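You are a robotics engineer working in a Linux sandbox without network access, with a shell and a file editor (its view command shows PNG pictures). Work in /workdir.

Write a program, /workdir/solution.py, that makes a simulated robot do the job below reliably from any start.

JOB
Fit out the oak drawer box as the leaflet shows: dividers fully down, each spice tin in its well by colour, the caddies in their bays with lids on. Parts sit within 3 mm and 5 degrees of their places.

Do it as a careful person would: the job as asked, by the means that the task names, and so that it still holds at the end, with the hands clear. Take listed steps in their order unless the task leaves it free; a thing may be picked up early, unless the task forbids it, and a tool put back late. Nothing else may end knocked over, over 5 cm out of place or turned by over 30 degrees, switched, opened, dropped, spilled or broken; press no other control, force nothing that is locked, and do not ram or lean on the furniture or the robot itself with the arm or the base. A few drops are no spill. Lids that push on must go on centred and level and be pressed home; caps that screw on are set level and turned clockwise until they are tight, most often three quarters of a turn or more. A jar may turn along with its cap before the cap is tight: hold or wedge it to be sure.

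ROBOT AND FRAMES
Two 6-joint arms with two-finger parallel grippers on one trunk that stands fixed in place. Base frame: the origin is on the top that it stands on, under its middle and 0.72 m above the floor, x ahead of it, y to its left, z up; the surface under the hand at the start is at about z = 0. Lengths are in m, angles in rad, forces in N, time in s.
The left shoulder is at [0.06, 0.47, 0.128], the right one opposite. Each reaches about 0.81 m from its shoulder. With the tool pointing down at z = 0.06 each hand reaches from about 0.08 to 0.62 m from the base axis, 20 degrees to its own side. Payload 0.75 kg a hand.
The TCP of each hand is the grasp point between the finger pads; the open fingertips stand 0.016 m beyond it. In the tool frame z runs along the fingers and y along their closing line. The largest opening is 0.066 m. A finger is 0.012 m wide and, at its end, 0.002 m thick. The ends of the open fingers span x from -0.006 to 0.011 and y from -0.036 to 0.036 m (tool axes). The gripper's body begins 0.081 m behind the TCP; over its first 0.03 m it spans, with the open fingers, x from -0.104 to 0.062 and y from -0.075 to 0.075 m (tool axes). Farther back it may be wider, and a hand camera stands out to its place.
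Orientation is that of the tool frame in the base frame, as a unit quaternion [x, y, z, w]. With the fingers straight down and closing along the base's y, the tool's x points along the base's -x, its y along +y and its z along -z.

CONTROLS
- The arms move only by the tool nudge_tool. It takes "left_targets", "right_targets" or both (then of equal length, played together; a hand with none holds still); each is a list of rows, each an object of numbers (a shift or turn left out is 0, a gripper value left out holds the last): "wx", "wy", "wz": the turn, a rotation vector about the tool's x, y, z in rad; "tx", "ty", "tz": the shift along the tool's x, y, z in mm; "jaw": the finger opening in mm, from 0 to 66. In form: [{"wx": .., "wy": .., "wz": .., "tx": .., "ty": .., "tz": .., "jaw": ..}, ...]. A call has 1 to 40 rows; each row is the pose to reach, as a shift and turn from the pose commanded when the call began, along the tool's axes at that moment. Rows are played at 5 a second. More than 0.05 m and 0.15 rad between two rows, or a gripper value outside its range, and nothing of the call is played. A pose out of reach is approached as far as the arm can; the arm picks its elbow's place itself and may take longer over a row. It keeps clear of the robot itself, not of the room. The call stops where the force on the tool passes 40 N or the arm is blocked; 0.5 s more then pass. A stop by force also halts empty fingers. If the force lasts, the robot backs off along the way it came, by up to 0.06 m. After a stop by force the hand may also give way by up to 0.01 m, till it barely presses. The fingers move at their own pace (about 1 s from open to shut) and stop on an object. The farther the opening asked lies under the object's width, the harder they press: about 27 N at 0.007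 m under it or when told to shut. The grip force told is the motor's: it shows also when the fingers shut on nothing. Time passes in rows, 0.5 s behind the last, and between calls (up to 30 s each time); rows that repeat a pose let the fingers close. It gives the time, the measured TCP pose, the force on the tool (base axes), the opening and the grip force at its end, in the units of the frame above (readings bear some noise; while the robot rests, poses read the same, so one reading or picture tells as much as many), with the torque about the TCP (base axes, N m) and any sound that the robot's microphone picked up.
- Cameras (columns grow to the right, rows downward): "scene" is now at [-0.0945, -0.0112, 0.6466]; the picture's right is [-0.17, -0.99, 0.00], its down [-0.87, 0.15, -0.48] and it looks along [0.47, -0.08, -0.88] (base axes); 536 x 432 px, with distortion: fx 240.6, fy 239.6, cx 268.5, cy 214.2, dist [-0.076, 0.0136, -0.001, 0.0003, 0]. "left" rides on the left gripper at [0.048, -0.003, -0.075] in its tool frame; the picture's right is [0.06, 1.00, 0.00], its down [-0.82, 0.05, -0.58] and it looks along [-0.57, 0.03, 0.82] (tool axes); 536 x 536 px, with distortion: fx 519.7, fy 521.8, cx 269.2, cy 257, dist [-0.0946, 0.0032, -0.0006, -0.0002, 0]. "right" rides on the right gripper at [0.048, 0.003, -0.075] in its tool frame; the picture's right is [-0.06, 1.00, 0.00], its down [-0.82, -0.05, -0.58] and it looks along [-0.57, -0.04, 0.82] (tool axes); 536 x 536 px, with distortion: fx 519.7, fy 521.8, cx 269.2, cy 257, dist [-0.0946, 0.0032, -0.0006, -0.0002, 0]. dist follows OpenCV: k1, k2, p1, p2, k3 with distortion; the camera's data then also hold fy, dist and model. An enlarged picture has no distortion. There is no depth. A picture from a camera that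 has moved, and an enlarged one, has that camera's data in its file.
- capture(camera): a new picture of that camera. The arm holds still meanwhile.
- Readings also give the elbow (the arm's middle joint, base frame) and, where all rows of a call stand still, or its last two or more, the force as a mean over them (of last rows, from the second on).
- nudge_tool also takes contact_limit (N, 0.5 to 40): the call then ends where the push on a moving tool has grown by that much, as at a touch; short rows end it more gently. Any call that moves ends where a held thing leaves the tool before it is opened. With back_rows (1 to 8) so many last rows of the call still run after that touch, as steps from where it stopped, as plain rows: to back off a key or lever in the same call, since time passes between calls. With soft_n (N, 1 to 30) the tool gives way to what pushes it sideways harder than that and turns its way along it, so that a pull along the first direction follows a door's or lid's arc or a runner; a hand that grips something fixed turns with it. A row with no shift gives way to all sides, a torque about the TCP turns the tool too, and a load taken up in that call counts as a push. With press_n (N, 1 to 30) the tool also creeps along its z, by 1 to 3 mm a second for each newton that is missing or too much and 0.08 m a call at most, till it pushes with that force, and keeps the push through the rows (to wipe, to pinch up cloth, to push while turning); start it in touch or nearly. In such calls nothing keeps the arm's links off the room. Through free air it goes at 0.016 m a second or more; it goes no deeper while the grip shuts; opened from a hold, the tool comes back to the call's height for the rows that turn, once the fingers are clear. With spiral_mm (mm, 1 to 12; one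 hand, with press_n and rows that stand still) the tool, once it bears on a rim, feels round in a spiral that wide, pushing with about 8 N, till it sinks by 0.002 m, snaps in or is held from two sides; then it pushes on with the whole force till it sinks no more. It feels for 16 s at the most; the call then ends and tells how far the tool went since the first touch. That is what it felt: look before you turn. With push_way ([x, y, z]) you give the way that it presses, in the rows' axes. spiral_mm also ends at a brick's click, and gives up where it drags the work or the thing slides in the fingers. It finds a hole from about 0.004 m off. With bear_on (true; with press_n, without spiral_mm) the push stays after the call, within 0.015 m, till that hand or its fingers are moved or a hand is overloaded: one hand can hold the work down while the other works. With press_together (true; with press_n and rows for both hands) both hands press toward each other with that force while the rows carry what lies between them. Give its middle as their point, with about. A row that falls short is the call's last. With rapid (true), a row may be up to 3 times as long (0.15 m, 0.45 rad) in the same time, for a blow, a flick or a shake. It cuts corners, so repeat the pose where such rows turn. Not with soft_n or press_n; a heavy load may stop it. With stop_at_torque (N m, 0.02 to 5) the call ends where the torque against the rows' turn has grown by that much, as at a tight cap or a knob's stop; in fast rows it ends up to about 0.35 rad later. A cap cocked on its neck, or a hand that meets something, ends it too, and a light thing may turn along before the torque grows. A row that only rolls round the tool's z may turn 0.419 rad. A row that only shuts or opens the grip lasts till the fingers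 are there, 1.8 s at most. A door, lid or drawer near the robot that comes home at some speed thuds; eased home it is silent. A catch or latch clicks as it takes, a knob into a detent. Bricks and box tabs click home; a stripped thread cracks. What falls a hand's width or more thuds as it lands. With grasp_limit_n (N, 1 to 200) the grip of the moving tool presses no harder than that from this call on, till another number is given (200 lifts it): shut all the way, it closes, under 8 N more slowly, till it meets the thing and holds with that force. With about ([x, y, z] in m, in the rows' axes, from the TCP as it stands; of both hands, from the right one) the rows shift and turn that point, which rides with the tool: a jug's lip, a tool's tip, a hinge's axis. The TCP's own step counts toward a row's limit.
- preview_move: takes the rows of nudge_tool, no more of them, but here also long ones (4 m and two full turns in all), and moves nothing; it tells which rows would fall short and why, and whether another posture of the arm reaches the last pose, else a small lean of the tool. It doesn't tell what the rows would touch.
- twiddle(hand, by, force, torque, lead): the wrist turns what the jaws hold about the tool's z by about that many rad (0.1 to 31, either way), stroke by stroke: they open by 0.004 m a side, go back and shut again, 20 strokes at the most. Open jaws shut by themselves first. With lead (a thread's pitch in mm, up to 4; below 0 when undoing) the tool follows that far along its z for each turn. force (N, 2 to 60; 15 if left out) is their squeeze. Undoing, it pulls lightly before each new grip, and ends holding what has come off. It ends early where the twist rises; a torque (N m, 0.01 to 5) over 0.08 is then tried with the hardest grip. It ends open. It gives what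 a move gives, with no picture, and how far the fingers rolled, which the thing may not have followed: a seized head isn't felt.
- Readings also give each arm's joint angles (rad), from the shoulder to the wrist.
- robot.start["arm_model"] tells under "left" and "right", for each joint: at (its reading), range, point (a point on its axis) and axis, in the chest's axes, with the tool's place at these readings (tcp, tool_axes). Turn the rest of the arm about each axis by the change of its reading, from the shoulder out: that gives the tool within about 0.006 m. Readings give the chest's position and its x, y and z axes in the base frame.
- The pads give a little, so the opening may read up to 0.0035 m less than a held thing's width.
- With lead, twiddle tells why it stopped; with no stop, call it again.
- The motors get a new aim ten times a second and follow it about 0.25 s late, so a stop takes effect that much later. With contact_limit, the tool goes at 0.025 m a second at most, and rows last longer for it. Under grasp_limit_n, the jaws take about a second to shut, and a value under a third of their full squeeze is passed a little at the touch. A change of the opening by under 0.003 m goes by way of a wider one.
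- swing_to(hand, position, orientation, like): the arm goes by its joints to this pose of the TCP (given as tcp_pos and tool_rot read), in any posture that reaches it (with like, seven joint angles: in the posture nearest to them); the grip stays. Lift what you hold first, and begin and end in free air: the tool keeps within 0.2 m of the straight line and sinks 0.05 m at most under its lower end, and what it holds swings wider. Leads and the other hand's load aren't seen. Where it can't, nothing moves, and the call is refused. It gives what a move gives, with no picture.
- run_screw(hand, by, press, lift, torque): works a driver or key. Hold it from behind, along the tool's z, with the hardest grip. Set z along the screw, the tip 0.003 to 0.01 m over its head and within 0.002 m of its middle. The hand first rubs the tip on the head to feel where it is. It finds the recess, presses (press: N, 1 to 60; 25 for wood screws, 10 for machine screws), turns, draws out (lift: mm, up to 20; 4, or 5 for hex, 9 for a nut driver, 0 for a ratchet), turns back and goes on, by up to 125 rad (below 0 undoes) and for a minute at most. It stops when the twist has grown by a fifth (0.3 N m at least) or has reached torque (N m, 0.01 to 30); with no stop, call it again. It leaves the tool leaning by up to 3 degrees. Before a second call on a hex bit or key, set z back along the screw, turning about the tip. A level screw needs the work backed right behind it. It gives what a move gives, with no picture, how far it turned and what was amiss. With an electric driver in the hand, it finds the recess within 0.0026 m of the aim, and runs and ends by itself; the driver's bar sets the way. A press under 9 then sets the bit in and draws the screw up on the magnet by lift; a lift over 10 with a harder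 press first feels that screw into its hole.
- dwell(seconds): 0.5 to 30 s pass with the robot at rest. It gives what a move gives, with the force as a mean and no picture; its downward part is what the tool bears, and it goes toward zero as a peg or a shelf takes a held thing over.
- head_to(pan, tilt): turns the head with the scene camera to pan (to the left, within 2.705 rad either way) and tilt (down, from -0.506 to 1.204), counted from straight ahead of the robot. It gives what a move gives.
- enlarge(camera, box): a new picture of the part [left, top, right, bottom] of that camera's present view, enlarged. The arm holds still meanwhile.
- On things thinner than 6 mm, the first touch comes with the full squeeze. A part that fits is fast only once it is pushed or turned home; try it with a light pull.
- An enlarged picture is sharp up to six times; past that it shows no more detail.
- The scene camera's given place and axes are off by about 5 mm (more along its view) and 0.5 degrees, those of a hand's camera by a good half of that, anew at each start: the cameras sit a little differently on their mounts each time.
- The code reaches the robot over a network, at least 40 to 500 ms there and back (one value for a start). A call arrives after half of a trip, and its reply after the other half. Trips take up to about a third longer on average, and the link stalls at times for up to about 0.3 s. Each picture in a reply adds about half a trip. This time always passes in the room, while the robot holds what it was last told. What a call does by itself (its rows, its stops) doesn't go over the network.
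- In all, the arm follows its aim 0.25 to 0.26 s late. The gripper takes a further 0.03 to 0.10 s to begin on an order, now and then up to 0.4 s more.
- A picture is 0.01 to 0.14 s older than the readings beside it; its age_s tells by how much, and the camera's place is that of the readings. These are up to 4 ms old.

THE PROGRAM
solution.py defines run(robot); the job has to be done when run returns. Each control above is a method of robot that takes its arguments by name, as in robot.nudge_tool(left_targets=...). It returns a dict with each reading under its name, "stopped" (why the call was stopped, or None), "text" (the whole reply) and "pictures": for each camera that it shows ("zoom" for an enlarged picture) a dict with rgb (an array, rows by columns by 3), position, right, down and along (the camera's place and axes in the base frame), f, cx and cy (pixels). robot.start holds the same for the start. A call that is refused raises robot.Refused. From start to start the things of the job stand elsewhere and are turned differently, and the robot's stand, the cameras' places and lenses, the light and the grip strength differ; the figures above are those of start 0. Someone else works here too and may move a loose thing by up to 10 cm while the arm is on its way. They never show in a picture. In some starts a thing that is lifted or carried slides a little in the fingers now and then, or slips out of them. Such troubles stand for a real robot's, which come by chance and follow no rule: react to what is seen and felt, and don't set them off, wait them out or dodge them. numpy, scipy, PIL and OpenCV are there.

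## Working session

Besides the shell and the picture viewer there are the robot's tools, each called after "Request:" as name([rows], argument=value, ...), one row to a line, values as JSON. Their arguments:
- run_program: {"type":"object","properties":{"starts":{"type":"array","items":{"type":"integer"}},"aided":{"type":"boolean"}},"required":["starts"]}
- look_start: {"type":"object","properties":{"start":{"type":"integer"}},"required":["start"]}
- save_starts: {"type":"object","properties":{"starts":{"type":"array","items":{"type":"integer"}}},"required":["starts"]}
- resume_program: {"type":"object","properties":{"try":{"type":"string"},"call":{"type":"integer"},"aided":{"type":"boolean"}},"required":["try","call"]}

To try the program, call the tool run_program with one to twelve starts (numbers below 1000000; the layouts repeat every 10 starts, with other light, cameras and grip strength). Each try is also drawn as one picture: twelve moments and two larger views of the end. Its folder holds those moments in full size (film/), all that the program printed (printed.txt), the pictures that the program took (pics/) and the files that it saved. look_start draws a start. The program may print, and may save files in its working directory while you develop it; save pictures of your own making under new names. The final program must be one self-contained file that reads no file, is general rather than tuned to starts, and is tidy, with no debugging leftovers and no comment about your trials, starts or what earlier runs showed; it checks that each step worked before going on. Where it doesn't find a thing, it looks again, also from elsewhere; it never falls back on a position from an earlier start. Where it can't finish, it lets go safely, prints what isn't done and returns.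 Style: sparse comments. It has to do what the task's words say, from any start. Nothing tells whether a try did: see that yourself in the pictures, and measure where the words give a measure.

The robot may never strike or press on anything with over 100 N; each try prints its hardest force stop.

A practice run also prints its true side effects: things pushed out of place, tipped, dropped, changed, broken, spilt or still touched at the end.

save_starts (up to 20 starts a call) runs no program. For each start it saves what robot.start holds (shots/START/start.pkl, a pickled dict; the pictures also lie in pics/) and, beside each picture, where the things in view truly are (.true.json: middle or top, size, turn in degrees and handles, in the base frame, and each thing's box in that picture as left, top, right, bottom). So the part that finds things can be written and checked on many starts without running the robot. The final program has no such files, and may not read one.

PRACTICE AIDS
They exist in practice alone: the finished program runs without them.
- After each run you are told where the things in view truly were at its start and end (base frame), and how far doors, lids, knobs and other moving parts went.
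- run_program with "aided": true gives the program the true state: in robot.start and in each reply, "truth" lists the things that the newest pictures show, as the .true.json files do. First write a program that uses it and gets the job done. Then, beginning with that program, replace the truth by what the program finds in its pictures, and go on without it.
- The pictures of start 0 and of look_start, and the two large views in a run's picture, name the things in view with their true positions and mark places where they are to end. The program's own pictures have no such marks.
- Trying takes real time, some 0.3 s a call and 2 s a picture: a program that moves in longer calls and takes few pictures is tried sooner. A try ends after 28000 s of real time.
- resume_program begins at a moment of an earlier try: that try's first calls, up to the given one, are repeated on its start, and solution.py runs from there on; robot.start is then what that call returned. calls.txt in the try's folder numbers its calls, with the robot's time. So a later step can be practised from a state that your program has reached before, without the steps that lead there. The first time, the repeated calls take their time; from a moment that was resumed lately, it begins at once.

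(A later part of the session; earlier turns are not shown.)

View /workdir/tmp/a.png

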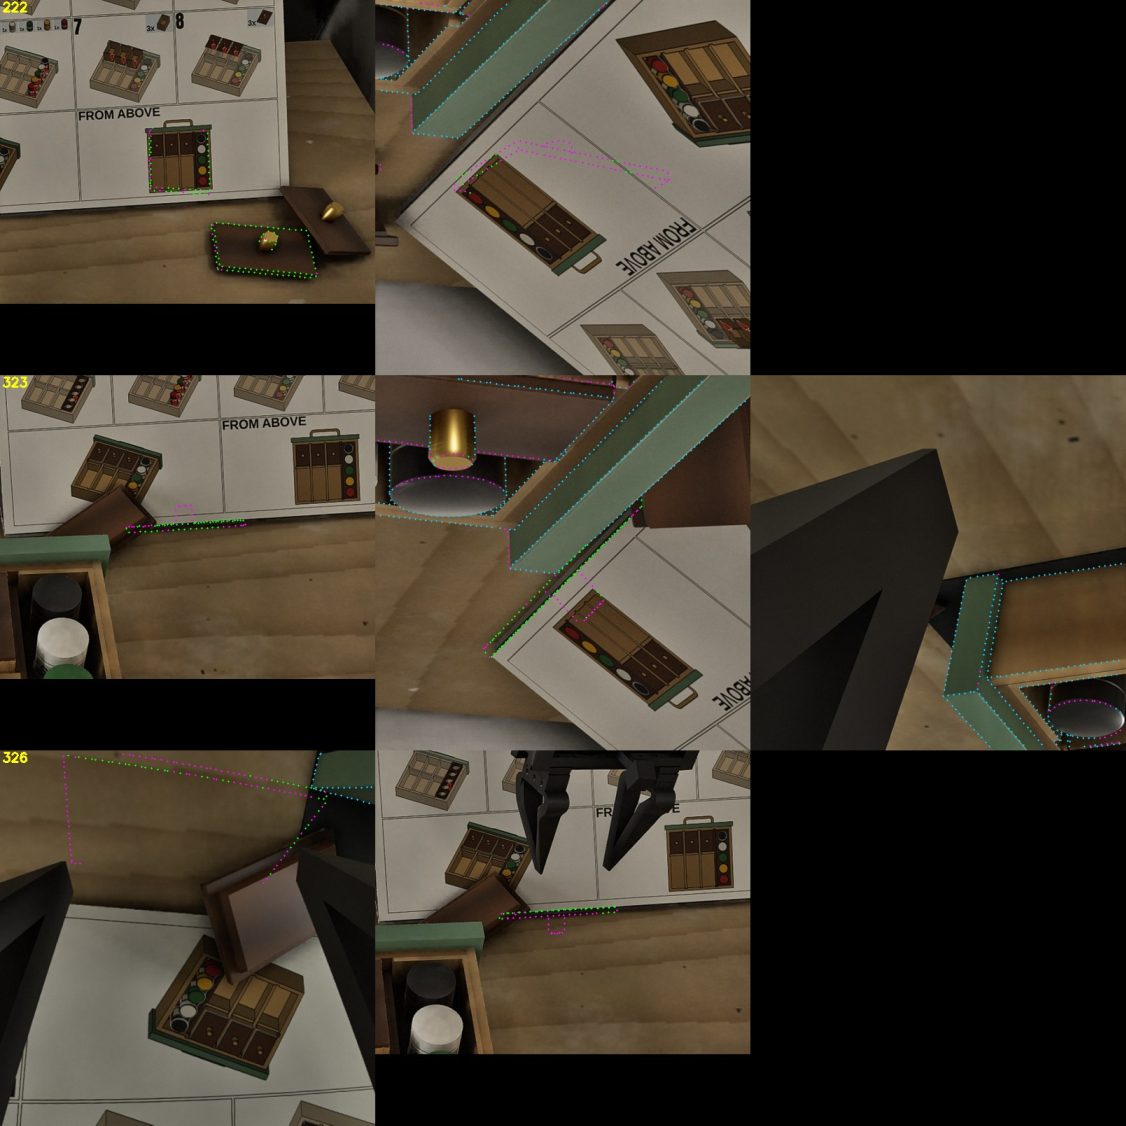

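```bash
cd /workdir && cat build.sh && ./build.sh && cp -r src tmp/src_v9 && wc -l solution.py && grep -n "hooks\|inject\|truth\|open(\|pickle" solution.py | head; awk 'length > 120' solution.py | wc -l; diff <(cat runs/030_start200/solution.py) solution.py | head -300
```

```text
#!/bin/sh
cd /workdir; cat src/*.py $@ > solution.py; python -m pyflakes solution.py 2>/dev/null | grep -v "redefinition\|unused" ; python -c "import ast;ast.parse(open('solution.py').read())"; wc -l solution.py
2515 solution.py
2515 solution.py
31
312a313,316
> def edge_points(shape, T):
>     return apply(T, shape.edges(np.ones(3))[0])
> 
> 
314c318
<     P = shape.edges(np.ones(3))[0]
---
>     P = edge_points(shape, np.eye(4))
1077c1081
<     return shift(z=max(0.0, -apply(T, shape.edges(np.ones(3))[0])[:, 2].min() - MM)) @ T
---
>     return shift(z=max(0.0, -edge_points(shape, T)[:, 2].min() - MM)) @ T
1088c1092,1094
<     turns = {"caddy": [ry(a * DEG) for a in (90, 180, 270)], "tin": half[:1], "lid": [], "rack": []}.get(kind, half)
---
>     if kind == "lid":
>         return [np.eye(4), shift(z=16.4 * MM) @ half[0]]
>     turns = {"caddy": [ry(a * DEG) for a in (90, 180, 270)], "tin": half[:1], "rack": []}.get(kind, half)
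1119a1126,1129
>     def ideal(self):
>         """Its place if the rack or caddy that it belongs in sat dead centre too."""
>         return self.host.ideal() @ self.seat if self.host else self.at()
> 
1145a1156,1158
>     def tallest(self):
>         return max((edge_points(t.shape, t.at())[:, 2].max() for t in self.things() if t.parent not in self.arms), default=0)
> 
1256c1269
<         """Less than 1 where a closer look has failed, or far from where the thing was lost."""
---
>         """Less than 1 where a closer look has failed, far from where the thing was lost, or if a lid shows no knob."""
1258c1271,1272
<         return 0.7 ** far * 0.9 ** sum(kind == thing.kind and apart(T, B)[0] < 5 * MM for kind, B in self.refuted)
---
>         doubts = sum(kind == thing.kind and apart(T, B)[0] < 5 * MM for kind, B in self.refuted)
>         return 0.7 ** far * 0.7 ** (thing.kind == "lid" and T[2, 2] < -0.5) * 0.9 ** doubts
1657a1672,1674
>     wrist = H[:3, 3] - HAND * H[:3, 2]
>     if max(wrist[0], wrist[1] * arm.outward) < 0.07:  # behind the head's pole
>         return math.inf
1730a1748,1750
>     def misses(self, H):
>         return sum(np.less(apart(H, tried), (0.012, 0.2)).all() for tried in self.thing.missed)
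> 
1845c1865
<         outline = apply(T, self.thing.shape.edges(np.ones(3))[0][::5])
---
>         outline = edge_points(self.thing.shape, T)[::5]
1918,1919c1938,1939
<             picks = {(arm, g): self.picking(arm, g, T) + self.overhang(arm, g)
<                      + 1.5 * sum(np.less(apart(T @ g.T, H), (0.012, 0.2)).all() for H in thing.missed) for arm, g in self.holds}
---
>             picks = {(arm, g): self.picking(arm, g, T) + self.overhang(arm, g) + 1.5 * self.misses(T @ g.T) ** 1.7
>                      for arm, g in self.holds}
1975a1996,2001
> def off_pole(arm, H, points):
>     """H, shifted forward until the points pass the head's pole with room to spare."""
>     x, y, _ = apply(H, points).T
>     return shift(max(0.0, (0.1 - np.hypot(np.maximum(0.0, y * arm.outward), 0.05) - x).max())) @ H
> 
> 
1987c2013
<         if KEEP_OUT.distance(apply(T, thing.shape.edges(np.ones(3))[0])).min() < 0:
---
>         if KEEP_OUT.distance(edge_points(thing.shape, T)).min() < 0:
2030c2056
< PECKS = [(0, 0), (0, 0), (0.9, 0.9), (-0.9, -0.9), (0.9, -0.9), (-0.9, 0.9)]
---
> PECKS = [(0, 0)] * 3 + [(0.9, 0.9), (-0.9, -0.9), (0.9, -0.9), (-0.9, 0.9)]
2041a2068
>         bulk = np.r_[edge_points(held.shape, held.local) if held else low, hand_points(arm.width)]
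2044c2071,2072
<         up, over = [raised(T, max(0.0, CRUISE - 0.01 - apply(T, low)[:, 2].min())) for T in (clear, B)]
---
>         height = np.clip(self.world.tallest() + 0.012, CRUISE - 0.01, CRUISE + 0.04)
>         up, over = [raised(T, max(0.0, height - apply(T, low)[:, 2].min())) for T in (clear, B)]
2047c2075,2076
<         across = [inboard(arm, H, max(jutting(arm, A), jutting(arm, B))) for H in arc(arm, up, over)]
---
>         via = [off_pole(arm, inboard(arm, H, max(jutting(arm, A), jutting(arm, B))), bulk) for H in arc(arm, up, over)[:-1]]
>         across = [H for P, Q in zip([up] + via, via + [over]) for H in (line(P, Q) if apart(P, Q)[0] > 0.032 else [Q])]
2172c2201,2203
<                 spreads[thing.host] = level(0.4 * MM, 0.004)
---
>                 if thing.failures:  # the rack or caddy may be anywhere within its play
>                     thing.host.local = thing.host.seat
>                 spreads[thing.host] = level((0.9 if thing.failures else 0.4) * MM, 0.004)
2220c2251,2252
<     def pass_stage(self, arm, thing, stage, peck):
---
>     def hover(self, arm, thing, stage, peck):
>         """Lines the part up above a stage's gate and gives the hand's poses through it."""
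2224a2257,2262
>         return poses
> 
>     def pass_stage(self, arm, thing, stage, attempt):
>         poses = self.hover(arm, thing, stage, PECKS[attempt])
>         if attempt and self.measure(arm, thing, thing.place()):  # the grip springs back once the load is off
>             poses = self.hover(arm, thing, stage, PECKS[attempt])
2233c2271
<         home = self.waypoint(thing, 0, 0, -2.5, 0)
---
>         home = raised(thing.ideal(), -2.5 * MM) @ inv(thing.local)
2240a2279,2286
>     def centre(self, arm, thing):
>         """Eases a seated part into the middle of its play."""
>         for _ in range(2):
>             if math.dist(thing.at()[:2, 3], thing.ideal()[:2, 3]) > 1.2 * MM and self.height(thing) < 3:
>                 H = thing.ideal() @ inv(thing.local)
>                 arm.follow([raised(arm.at(), 2 * MM)] + [raised(H, z * MM) for z in (4, 4, 1.5, -0.5)])
>                 self.measure(arm, thing, thing.place())
> 
2249c2295
<             if not any(self.pass_stage(arm, thing, stage, peck) or self.wedged(thing) for peck in PECKS):
---
>             if not any(self.pass_stage(arm, thing, stage, i) or self.wedged(thing) for i in range(len(PECKS))):
2254c2300,2304
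<         any(self.wedged(thing) or self.go_home(arm, thing) for _ in range(3))
---
>         for _ in range(3):
>             if self.wedged(thing) or self.go_home(arm, thing):
>                 break
>         if thing.kind in ("rack", "tin", "caddy"):
>             self.centre(arm, thing)
```

```bash
cd /workdir && export OMP_NUM_THREADS=1 && awk 'length > 125 {print FILENAME": "FNR": "length}' src/*.py; timeout 500 python tmp/t72.py 0 2>&1 | tail -30
```

```text
src/d_find.py: 112: 129
src/d_find.py: 120: 127
src/d_find.py: 132: 134
src/f_world.py: 385: 130
src/f_world.py: 387: 130
src/g_plan.py: 90: 129
src/g_plan.py: 112: 131
src/g_plan.py: 171: 129
src/g_plan.py: 207: 127
src/g_plan.py: 389: 128
src/g_plan.py: 411: 131
src/h_job.py: 466: 129
layout 20
layout 22
layout 24
    yellow tin in right  {('base', 'held'): 12} [ 125. -340.   54.] [ 408. -212.  132.]
layout 26
    yellow tin in right  {('base', 'held'): 14} [ 199. -518.   60.] [ 188. -214.  132.]
layout 28
```

```bash
cd /workdir && cat src/a_geom.py src/b_vision.py
```

```text
import copy
import math
from collections import namedtuple

import cv2
import numpy as np
from scipy.spatial import ConvexHull

MM = 0.001
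DEG = math.pi / 180


# ---------------------------------------------------------------- poses

def rot(v):
    return cv2.Rodrigues(np.asarray(v, float))[0]


def rotvec(R):
    w = np.array([R[2, 1] - R[1, 2], R[0, 2] - R[2, 0], R[1, 0] - R[0, 1]]) / 2
    s, c = np.linalg.norm(w), (R[0, 0] + R[1, 1] + R[2, 2] - 1) / 2
    if c < -0.9:
        return cv2.Rodrigues(np.ascontiguousarray(R[:3, :3]))[0].ravel()
    return w if s < 1e-12 else w * math.atan2(s, c) / s


def pose(p=(0, 0, 0), R=None):
    T = np.eye(4)
    T[:3, 3] = p
    if R is not None:
        T[:3, :3] = R
    return T


def shift(x=0.0, y=0.0, z=0.0):
    return pose((x, y, z))


def turn(axis, a):
    i, j = (axis + 1) % 3, (axis + 2) % 3
    T = np.eye(4)
    T[i, i] = T[j, j] = math.cos(a)
    T[j, i] = math.sin(a)
    T[i, j] = -T[j, i]
    return T


def rx(a):
    return turn(0, a)


def ry(a):
    return turn(1, a)


def rz(a):
    return turn(2, a)


def inv(T):
    return pose(-T[:3, :3].T @ T[:3, 3], T[:3, :3].T)


def apply(T, P):
    return np.asarray(P) @ T[:3, :3].T + T[:3, 3]


def moved(T, d):
    """T shifted by d[:3] and turned about its own origin by d[3:], both in its parent's axes."""
    return pose(T[:3, 3] + d[:3], rot(d[3:]) @ T[:3, :3])


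def gap(A, B):
    """The d for which moved(B, d) is A."""
    return np.r_[A[:3, 3] - B[:3, 3], rotvec(A[:3, :3] @ B[:3, :3].T)]


def apart(A, B):
    d = gap(A, B)
    return np.linalg.norm(d[:3]), np.linalg.norm(d[3:])


def yaw_of(T):
    return math.atan2(T[1, 0] - T[0, 1], T[0, 0] + T[1, 1])


def wrap(a, period=2 * math.pi):
    return (a + period / 2) % period - period / 2


def from_quat(q):
    q = np.asarray(q, float) / np.linalg.norm(q)
    s = np.linalg.norm(q[:3])
    return rot(q[:3] / max(s, 1e-12) * 2 * math.atan2(s, q[3]))


def to_quat(T):
    v = rotvec(T[:3, :3])
    a = np.linalg.norm(v)
    return [float(x) for x in np.r_[v / max(a, 1e-12) * math.sin(a / 2), math.cos(a / 2)]]


# ---------------------------------------------------------------- arm kinematics

UPPER, UPPER_LEAN, FORE, HAND = 0.30585, 0.19595, 0.3, 0.1998
Q_LOW = np.array([-3.05, -1.81, 0.30, -3.05, 0.0, -3.05])
Q_HIGH = np.array([3.05, 1.22, 3.10, 3.05, 2.19, 3.05])
SHOULDER = {"left": np.array([0.06, 0.47, 0.128]), "right": np.array([0.06, -0.47, 0.128])}


def links(side, q):
    """Frames at the shoulder, elbow, wrist (before and after its bend) and TCP."""
    a = pose(SHOULDER[side]) @ rz(q[0]) @ ry(q[1] + UPPER_LEAN)
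    b = a @ shift(z=UPPER) @ ry(q[2] - UPPER_LEAN)
    c = b @ shift(z=FORE) @ rz(q[3])
    d = c @ ry(q[4])
    return a, b, c, d, d @ shift(z=HAND) @ rz(q[5])


def forward(side, q):
    return links(side, q)[-1]


def jacobian(side, q):
    a, b, c, d, e = links(side, q)
    axes = np.array([(0, 0, 1), a[:3, 1], b[:3, 1], c[:3, 2], c[:3, 1], d[:3, 2]])
    at = np.array([T[:3, 3] for T in (a, a, b, c, c, c)])
    return np.r_[np.cross(axes, e[:3, 3] - at).T, axes.T]


def inverse(side, T):
    """Joint angles (elbow up) for a TCP pose, or None if it is out of reach."""
    w = T[:3, 3] - HAND * T[:3, 2] - SHOULDER[side]
    r = math.hypot(w[0], w[1])
    c = (r * r + w[2] ** 2 - UPPER ** 2 - FORE ** 2) / (2 * UPPER * FORE)
    if abs(c) >= 1:
        return None
    bend = math.acos(c)
    lean = math.atan2(r, w[2]) - math.atan2(FORE * math.sin(bend), UPPER + FORE * c)
    waist = math.atan2(w[1], w[0])
    R = (rz(waist) @ ry(lean + bend))[:3, :3].T @ T[:3, :3]
    return np.array([waist, lean - UPPER_LEAN, bend + UPPER_LEAN, math.atan2(R[1, 2], R[0, 2]),
                     math.acos(min(1.0, max(-1.0, R[2, 2]))), math.atan2(R[2, 1], -R[2, 0])])


# ---------------------------------------------------------------- pictures and shapes

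class Picture:
    """The carrier is the arm that the camera rides on, the tint the worktop's colour; weight says where edges count."""

    def __init__(self, data, carrier=None):
        self.rgb = np.ascontiguousarray(data["rgb"], np.uint8)
        self.height, self.width = self.rgb.shape[:2]
        u, _, v = np.linalg.svd(np.c_[data["right"], data["down"], data["along"]])
        self.cam = pose(data["position"], u @ v)
        self.focal = np.array([data["f"], data.get("fy", data["f"])], float)
        self.centre = np.array([data["cx"], data["cy"]], float) - 0.5
        self.dist = np.asarray(data.get("dist", np.zeros(5)), float)
        self.log = np.log(cv2.GaussianBlur(self.rgb.astype(np.float32), (0, 0), 0.7) + 14)
        self.carrier, self.tint = carrier, np.median(self.log[::3, ::3].reshape(-1, 3), 0)
        self.weight = np.ones(self.rgb.shape[:2], np.float32)

    def project(self, P):
        """Pixels of points in the camera's frame; points it cannot see land far outside."""
        z = np.maximum(P[..., 2], 1e-3)
        x, y = P[..., 0] / z, P[..., 1] / z
        if self.dist.any():
            k1, k2, p1, p2, _ = self.dist
            x, y = np.clip(x, -9, 9), np.clip(y, -9, 9)
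            r = np.minimum(x * x + y * y, 3.0)
            k = 1 + r * (k1 + k2 * r)
            x, y = x * k + 2 * p1 * x * y + p2 * (r + 2 * x * x), y * k + p1 * (r + 2 * y * y) + 2 * p2 * x * y
        return np.stack([x, y], -1) * self.focal + self.centre

    def rays(self, uv):
        K = np.array([[self.focal[0], 0, self.centre[0]], [0, self.focal[1], self.centre[1]], [0, 0, 1]])
        xy = cv2.undistortPoints(np.asarray(uv, float).reshape(-1, 1, 2), K, self.dist)[:, 0]
        return np.c_[xy, np.ones(len(xy))]

    def inside(self, uv, margin=4):
        return ((uv[..., 0] > margin) & (uv[..., 0] < self.width - 1 - margin)
                & (uv[..., 1] > margin) & (uv[..., 1] < self.height - 1 - margin))


def enlarged(robot, camera, wide, points):
    """A new picture of the part of a camera's wide view that holds the points (camera's frame)."""
    uv = wide.project(points)
    frame = np.array([wide.width, wide.height], float)
    size = frame * np.clip((np.ptp(uv, axis=0) / frame).max(), 1 / 6, 0.98)
    low = np.clip((uv.min(0) + uv.max(0) - size) / 2, 0, frame - size - 1e-3)
    return Picture(robot.enlarge(camera=camera, box=np.r_[low, low + size].tolist())["pictures"]["zoom"], wide.carrier)


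def sample(image, uv):
    uv = np.asarray(uv, np.float32)
    flat = uv.reshape(-1, 2)
    grid = np.zeros((-(-len(flat) // 1000) * 1000 or 1000, 2), np.float32)
    grid[:len(flat)] = np.clip(flat, -1e4, 1e4)
    out = cv2.remap(image, grid.reshape(-1, 1000, 2), None, cv2.INTER_LINEAR, borderMode=cv2.BORDER_REPLICATE)
    return out.reshape((-1,) + image.shape[2:])[:len(flat)].reshape(uv.shape[:-1] + image.shape[2:])


class Shape:
    """Solid blocks, wedges and upright rods, and the edges that a camera sees on them. Built in mm."""

    def __init__(self):
        self.blocks, self.wedges, self.rods, self.holes = [], [], [], []
        self.lines, self.rings = [], []
        self._dense = None

    def block(self, x, y, z, edges=False):
        self.blocks.append(np.array([sorted(x), sorted(y), sorted(z)], float).T * MM)
        if edges:
            self.frame(x, y, z[0]).frame(x, y, z[1]).posts(x, y, z)
        return self

    def wedge(self, corners):
        self.wedges.append(np.unique(ConvexHull(np.array(corners, float) * MM).equations.round(6), axis=0))
        return self

    def rod(self, r, z):
        self.rods.append(np.array([r, z[0], z[1]]) * MM)
        return self

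    def hole(self, y, r):
        self.holes.append(np.array([y, r]) * MM)
        return self

    def path(self, *points):
        P = np.array(points, float) * MM
        self.lines += list(zip(P, P[1:]))
        return self

    def frame(self, x, y, z):
        return self.path(*[(x[i], y[j], z) for i, j in ((0, 0), (1, 0), (1, 1), (0, 1), (0, 0))])

    def posts(self, xs, ys, z):
        for x in xs:
            for y in ys:
                self.path((x, y, z[0]), (x, y, z[1]))
        return self

    def ring(self, r, z, y=0.0):
        self.rings.append(np.array([r, y, z]) * MM)
        return self

    def edges(self, eye):
        """Points about 1 mm apart on all edges, their directions, and their edge number plus fraction."""
        if self._dense is None:
            parts = [self._line(a, b) for a, b in self.lines]
            for r, y, z in self.rings:
                t = np.arange(0.5, round(2 * math.pi * r / MM)) / round(2 * math.pi * r / MM)
                c, s = np.cos(2 * math.pi * t), np.sin(2 * math.pi * t)
                parts.append(np.c_[r * c, y + r * s, z + 0 * t, -s, c, 0 * t, t])
            self._dense = parts
        parts = list(self._dense)
        for r, z0, z1 in self.rods:
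            spread = math.acos(min(1.0, r / max(math.hypot(eye[0], eye[1]), 1e-9)))
            for a in math.atan2(eye[1], eye[0]) + np.array([-spread, spread]):
                x, y = r * math.cos(a), r * math.sin(a)
                parts.append(self._line(np.array([x, y, z0]), np.array([x, y, z1])))
        E = np.concatenate(parts)
        return E[:, :3], E[:, 3:6], E[:, 6] + np.repeat(np.arange(len(parts)), [len(p) for p in parts])

    @staticmethod
    def _line(a, b):
        length = np.linalg.norm(b - a)
        n = max(1, round(length / MM))
        t = np.arange(0.5, n) / n
        return np.c_[a + t[:, None] * (b - a), np.tile((b - a) / length, (n, 1)), t]

    def hides(self, eye, P, grow=-0.15 * MM):
        """Which of the sight lines from eye to the points pass through the solid."""
        d = P - eye
        d = np.where(np.abs(d) < 1e-9, 1e-9, d)
        hidden = np.zeros(len(P), bool)
        for lo, hi in self.blocks:
            a, b = (lo - grow - eye) / d, (hi + grow - eye) / d
            t0, t1 = np.maximum(np.minimum(a, b).max(1), 0), np.minimum(np.maximum(a, b).min(1), 1)
            hit = t0 < t1
            for y, r in self.holes:
                ends = [np.hypot(eye[0] + t * d[:, 0], eye[1] + t * d[:, 1] - y) for t in (t0, t1)]
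                hit &= np.maximum(*ends) > r - grow
            hidden |= hit
        for planes in self.wedges:
            rate = d @ planes[:, :3].T + 1e-12
            t = (grow - planes[:, 3] - planes[:, :3] @ eye) / rate
            hidden |= np.where(rate < 0, t, 0).max(1, initial=0) < np.where(rate > 0, t, 1).min(1, initial=1)
        for r, z0, z1 in self.rods:
            a, b = (z0 - grow - eye[2]) / d[:, 2], (z1 + grow - eye[2]) / d[:, 2]
            t0, t1 = np.maximum(np.minimum(a, b), 0), np.minimum(np.maximum(a, b), 1)
            t = np.clip(-(d[:, :2] @ eye[:2]) / (d[:, :2] ** 2).sum(1), t0, t1)
            hidden |= (t0 < t1) & (np.hypot(eye[0] + t * d[:, 0], eye[1] + t * d[:, 1]) < r + grow)
        return hidden

    def distance(self, P):
        """Distance of points from the solid, below zero inside it."""
        out = np.full(len(P), 9.0)
        for lo, hi in self.blocks:
            e = np.maximum(lo - P, P - hi)
            d = np.linalg.norm(np.maximum(e, 0), axis=1) + np.minimum(e.max(1), 0)
            for y, r in self.holes:
                d = np.maximum(d, r - np.hypot(P[:, 0], P[:, 1] - y))
            out = np.minimum(out, d)
        for planes in self.wedges:
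            out = np.minimum(out, (P @ planes[:, :3].T + planes[:, 3]).max(1))
        for r, z0, z1 in self.rods:
            e = np.c_[np.hypot(P[:, 0], P[:, 1]) - r, np.maximum(z0 - P[:, 2], P[:, 2] - z1)]
            out = np.minimum(out, np.linalg.norm(np.maximum(e, 0), axis=1) + np.minimum(e.max(1), 0))
        return out


def edge_points(shape, T):
    return apply(T, shape.edges(np.ones(3))[0])


def corners(shape, T, margin=0.0):
    P = edge_points(shape, np.eye(4))
    lo, hi = np.minimum(P.min(0), 0) - margin, P.max(0) + margin
    return apply(T, [(x, y, z) for z in (lo[2], hi[2]) for x in (lo[0], hi[0]) for y in (lo[1], hi[1])])


def unhidden(P, solids):
    """Which points of the camera's frame lie behind none of the (shape, pose, growth) solids."""
    free = np.ones(len(P), bool)
    for shape, T, grow in solids:
        back = inv(T)
        free[free] = ~shape.hides(back[:3, 3], apply(back, P[free]), grow)
    return free


def visible_edges(picture, shape, T, solids, spacing):
    """Edge points of a shape at pose T in the camera's frame, about `spacing` pixels apart."""
    P, along, tag = shape.edges(inv(T)[:3, 3])
    C = apply(T, P)
    uv = picture.project(C)
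    keep = np.flatnonzero(picture.inside(uv) & (C[:, 2] > 0.02))
    step = picture.project(apply(T, P[keep] + along[keep] * MM)) - uv[keep]
    length = np.maximum(np.linalg.norm(step, axis=1), 1e-9)
    pick = np.flatnonzero(np.diff(np.floor(np.cumsum(length) / spacing + 0.5), prepend=0) > 0)
    pick = pick[unhidden(C[keep[pick]], solids)]
    return P[keep[pick]], uv[keep[pick]], step[pick] / length[pick, None], tag[keep[pick]]


def edge_table(picture, uv, tangent, reach):
    """For each point and each pixel across its edge: where the nearest picture edge is, and how plain."""
    normal = np.c_[-tangent[:, 1], tangent[:, 0]]
    s = np.arange(-reach - 3, reach + 4)
    line = uv[:, None] + normal[:, None] * s[None, :, None]
    strips = [sample(picture.log, line + tangent[:, None] * k) for k in (-4.5, -2.7, -0.9, 0.9, 2.7, 4.5)]
    a, b = [(p[:, 2:] - p[:, :-2]) / 3 for p in (sum(strips[:3]), sum(strips[3:]))]
    a, b = [g + 1.5 * (g - g.mean(-1, keepdims=True)) for g in (a, b)]
    g = np.sqrt(np.maximum((a * b).mean(-1), 0)) * picture.inside(line[:, 1:-1], 2)
    left, mid, right = g[:, :-2], g[:, 1:-1], g[:, 2:]
    floor = max(0.012, 2.0 * float(np.median(np.sqrt(((a - b) ** 2).mean(-1)))) / 2)
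    nearby = cv2.dilate(mid, np.ones((1, 7), np.uint8))
    peak = (mid > left) & (mid >= right) & (mid > floor) & (mid > 0.35 * nearby)
    at = s[2:-2] + 0.5 * (left - right) / np.minimum(left - 2 * mid + right, -1e-9)
    plain = peak * (mid - floor) / (np.abs(mid - floor) + 0.05) * sample(picture.weight, line[:, 2:-2])
    n = peak.shape[1]
    index = np.arange(n)
    before = np.maximum.accumulate(np.where(peak, index, -9 * n), 1)
    after = np.minimum.accumulate(np.where(peak, index, 9 * n)[:, ::-1], 1)[:, ::-1]
    rows = np.arange(len(uv))[:, None]
    pull = [plain[rows, np.clip(k, 0, n - 1)] * (np.abs(k) < n) / (1.0 + (index - k) ** 2) for k in (before, after)]
    near = np.clip(np.where(pull[0] >= pull[1], before, after), 0, n - 1)
    return normal, np.where(peak, at, 0)[rows, near], plain[rows, near]


class Unknown:
    """A pose with a Gaussian prior on the d of moved(): six deviations or a covariance."""

    def __init__(self, T, spread):
        self.T = T
        spread = np.asarray(spread, float)
        w, V = np.linalg.eigh(spread if spread.ndim == 2 else np.diag(spread ** 2))
        self.root = V[:, w > 1e-13] * np.sqrt(w[w > 1e-13])


class Fit:
    """Finds the unknown poses that lay the shapes' edges on the pictures' edges.

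    views holds (picture, layout); layout(poses) gives for every solid in the picture
    (name, shape, pose in the camera's frame, growth). Solids without a name only hide others.
    """

    POINT_WEIGHT = 0.5

    def __init__(self, unknowns, views):
        self.unknowns, self.views = unknowns, views
        ends = np.cumsum([0] + [x.root.shape[1] for x in unknowns.values()])
        self.span = {k: slice(a, b) for k, a, b in zip(unknowns, ends, ends[1:])}
        self.size = ends[-1]
        self.rng = np.random.default_rng(0)

    def at(self, u):
        return {k: moved(x.T, x.root @ u[self.span[k]]) for k, x in self.unknowns.items()}

    def linearise(self, u, spacing, reach=None):
        """Edge points at u, how they move across their edges with u, and the picture edges near them."""
        step = 1e-3
        states = [self.at(u)] + [self.at(u + step * e) for e in np.eye(self.size)]
        groups = []
        for number, (picture, layout) in enumerate(self.views):
            layouts = [layout(s) for s in states]
            solids = [item[1:] for item in layouts[0]]
            found = []
            for i, (name, shape, T, _) in enumerate(layouts[0]):
                if name is None or all(np.array_equal(other[i][2], T) for other in layouts[1:]):
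                    continue
                P, uv, tangent, tag = visible_edges(picture, shape, T, solids, spacing)
                if len(P):
                    flow = np.stack([picture.project(apply(other[i][2], P)) - uv for other in layouts[1:]], 1)
                    J = (flow[..., 1] * tangent[:, :1] - flow[..., 0] * tangent[:, 1:]) / step
                    found.append((uv, tangent, J, np.full(len(P), name, object), tag, np.full(len(P), number)))
            if found:
                groups.append((picture, [np.concatenate(x) for x in zip(*found)]))
        if not groups:
            return False
        self.uv, _, self.J, self.names, self.tags, self.view = [
            np.concatenate(x) for x in zip(*[g[1] for g in groups])]
        self.reach = reach or int(np.clip(3 * np.percentile(np.linalg.norm(self.J, axis=1), 90), 8, 110))
        self.normal, self.edge_at, self.plain = [
            np.concatenate(x) for x in zip(*[edge_table(p, g[0], g[1], self.reach) for p, g in groups])]
        self.origin = u
        return True

    def match(self, U, width):
        d = (U - self.origin) @ self.J.T
        k = np.clip(np.rint(d).astype(int) + self.reach + 1, 0, self.edge_at.shape[1] - 1)
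        k += np.arange(len(self.J)) * self.edge_at.shape[1]
        miss = self.edge_at.ravel()[k] - d
        return miss, self.plain.ravel()[k], 1 / (1 + (miss / width) ** 2)

    def descend(self, U, widths):
        pairs = (self.J[:, :, None] * self.J[:, None, :]).reshape(len(self.J), -1)
        for width in widths:
            miss, plain, close = self.match(U, width)
            w = 2 * self.POINT_WEIGHT * plain * close ** 2 / width ** 2
            self.curvature = (w @ pairs).reshape(-1, self.size, self.size) + np.eye(self.size)
            U = U + np.linalg.solve(self.curvature, ((w * miss) @ self.J - U)[..., None])[..., 0]
        _, plain, close = self.match(U, widths[-1])
        return U, self.POINT_WEIGHT * (plain * close).sum(1) - 0.5 * (U ** 2).sum(1)

    def search(self, around, scatter, count, keep):
        """The best distinct minima that are found from many random beginnings."""
        if not self.linearise(around, 12):
            return []
        U = around + self.rng.normal(size=(count * 8, self.size)) * scatter * self.rng.uniform(0.3, 1.3, (count * 8, 1))
        wide = max(2.5, self.reach / 12)
        _, plain, close = self.match(U, wide)
        U = np.r_[around[None], U[np.argsort(-(plain * close).sum(1))[:count]]]
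        U, score = self.descend(U, np.geomspace(1.5 * wide, 1.5, 8))
        best = []
        for u in U[np.argsort(-score)]:
            if all(np.percentile(np.abs(self.J @ (u - b)), 95) > 3 for b in best):
                best.append(u)
                if len(best) == keep:
                    break
        return best

    def polish(self, u, widths):
        if not self.linearise(u, 8, 8):
            return u, -np.inf
        U, score = self.descend(u[None], widths)
        return U[0], score[0]

    def shake(self, u):
        """Looks for a better minimum along the directions that few edges pin down."""
        if not self.linearise(u, 8, 16):
            return u
        self.descend(u[None], (1.2,))
        w, V = np.linalg.eigh(self.curvature[0])
        steps = [k * V[:, i] / math.sqrt(w[i]) for i in range(self.size) for k in (-2.5, -1.2, 1.2, 2.5) if w[i] < 6]
        steps += list(2 * (self.rng.normal(size=(40, self.size)) / np.sqrt(w)) @ V.T)
        U, score = self.descend(u + np.array([0 * u] + steps), (2.5, 2, 1.5, 1.2, 1.2))
        return U[score.argmax()]

    def solve(self, effort=1):
        """Sets poses, covariance and per-point agreement; False if nothing is in view."""
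        seeds = [np.zeros(self.size)]
        if effort:
            seeds = self.search(seeds[0], 1.0, 60 * effort, 3)
        if effort > 1:
            seeds = [v for u in seeds for v in self.search(u, 0.5, 60, 2)]
        if not seeds:
            return False
        u = max((self.polish(u, (3, 2, 1.5, 1.2)) for u in seeds), key=lambda x: x[1])[0]
        self.u, self.score = self.polish(self.shake(u) if effort > 1 else u, (1.5, 1.2, 1.0, 1.0))
        if not np.isfinite(self.score):
            return False
        self.poses = self.at(self.u)
        cov = np.linalg.inv(self.curvature[0])
        self.cov = {k: x.root @ cov[self.span[k], self.span[k]] @ x.root.T for k, x in self.unknowns.items()}
        miss, plain, close = [x[0] for x in self.match(self.u[None], 1.0)]
        self.agrees, self.merit = (np.abs(miss) < 1.6) & (plain > 0.1), plain * close
        return True

    def quality(self, name):
        """Mean plainness and closeness of a shape's edges."""
        return float(self.merit[self.names == name].sum() / max(1, (self.names == name).sum()))

    def support(self, name=None, view=None):
        """How many edge points should show, and the share of them that do."""
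        pick = np.ones(len(self.J), bool)
        if name is not None:
            pick &= self.names == name
        if view is not None:
            pick &= self.view == view
        return int(pick.sum()), float(self.agrees[pick].mean()) if pick.any() else 0.0
```

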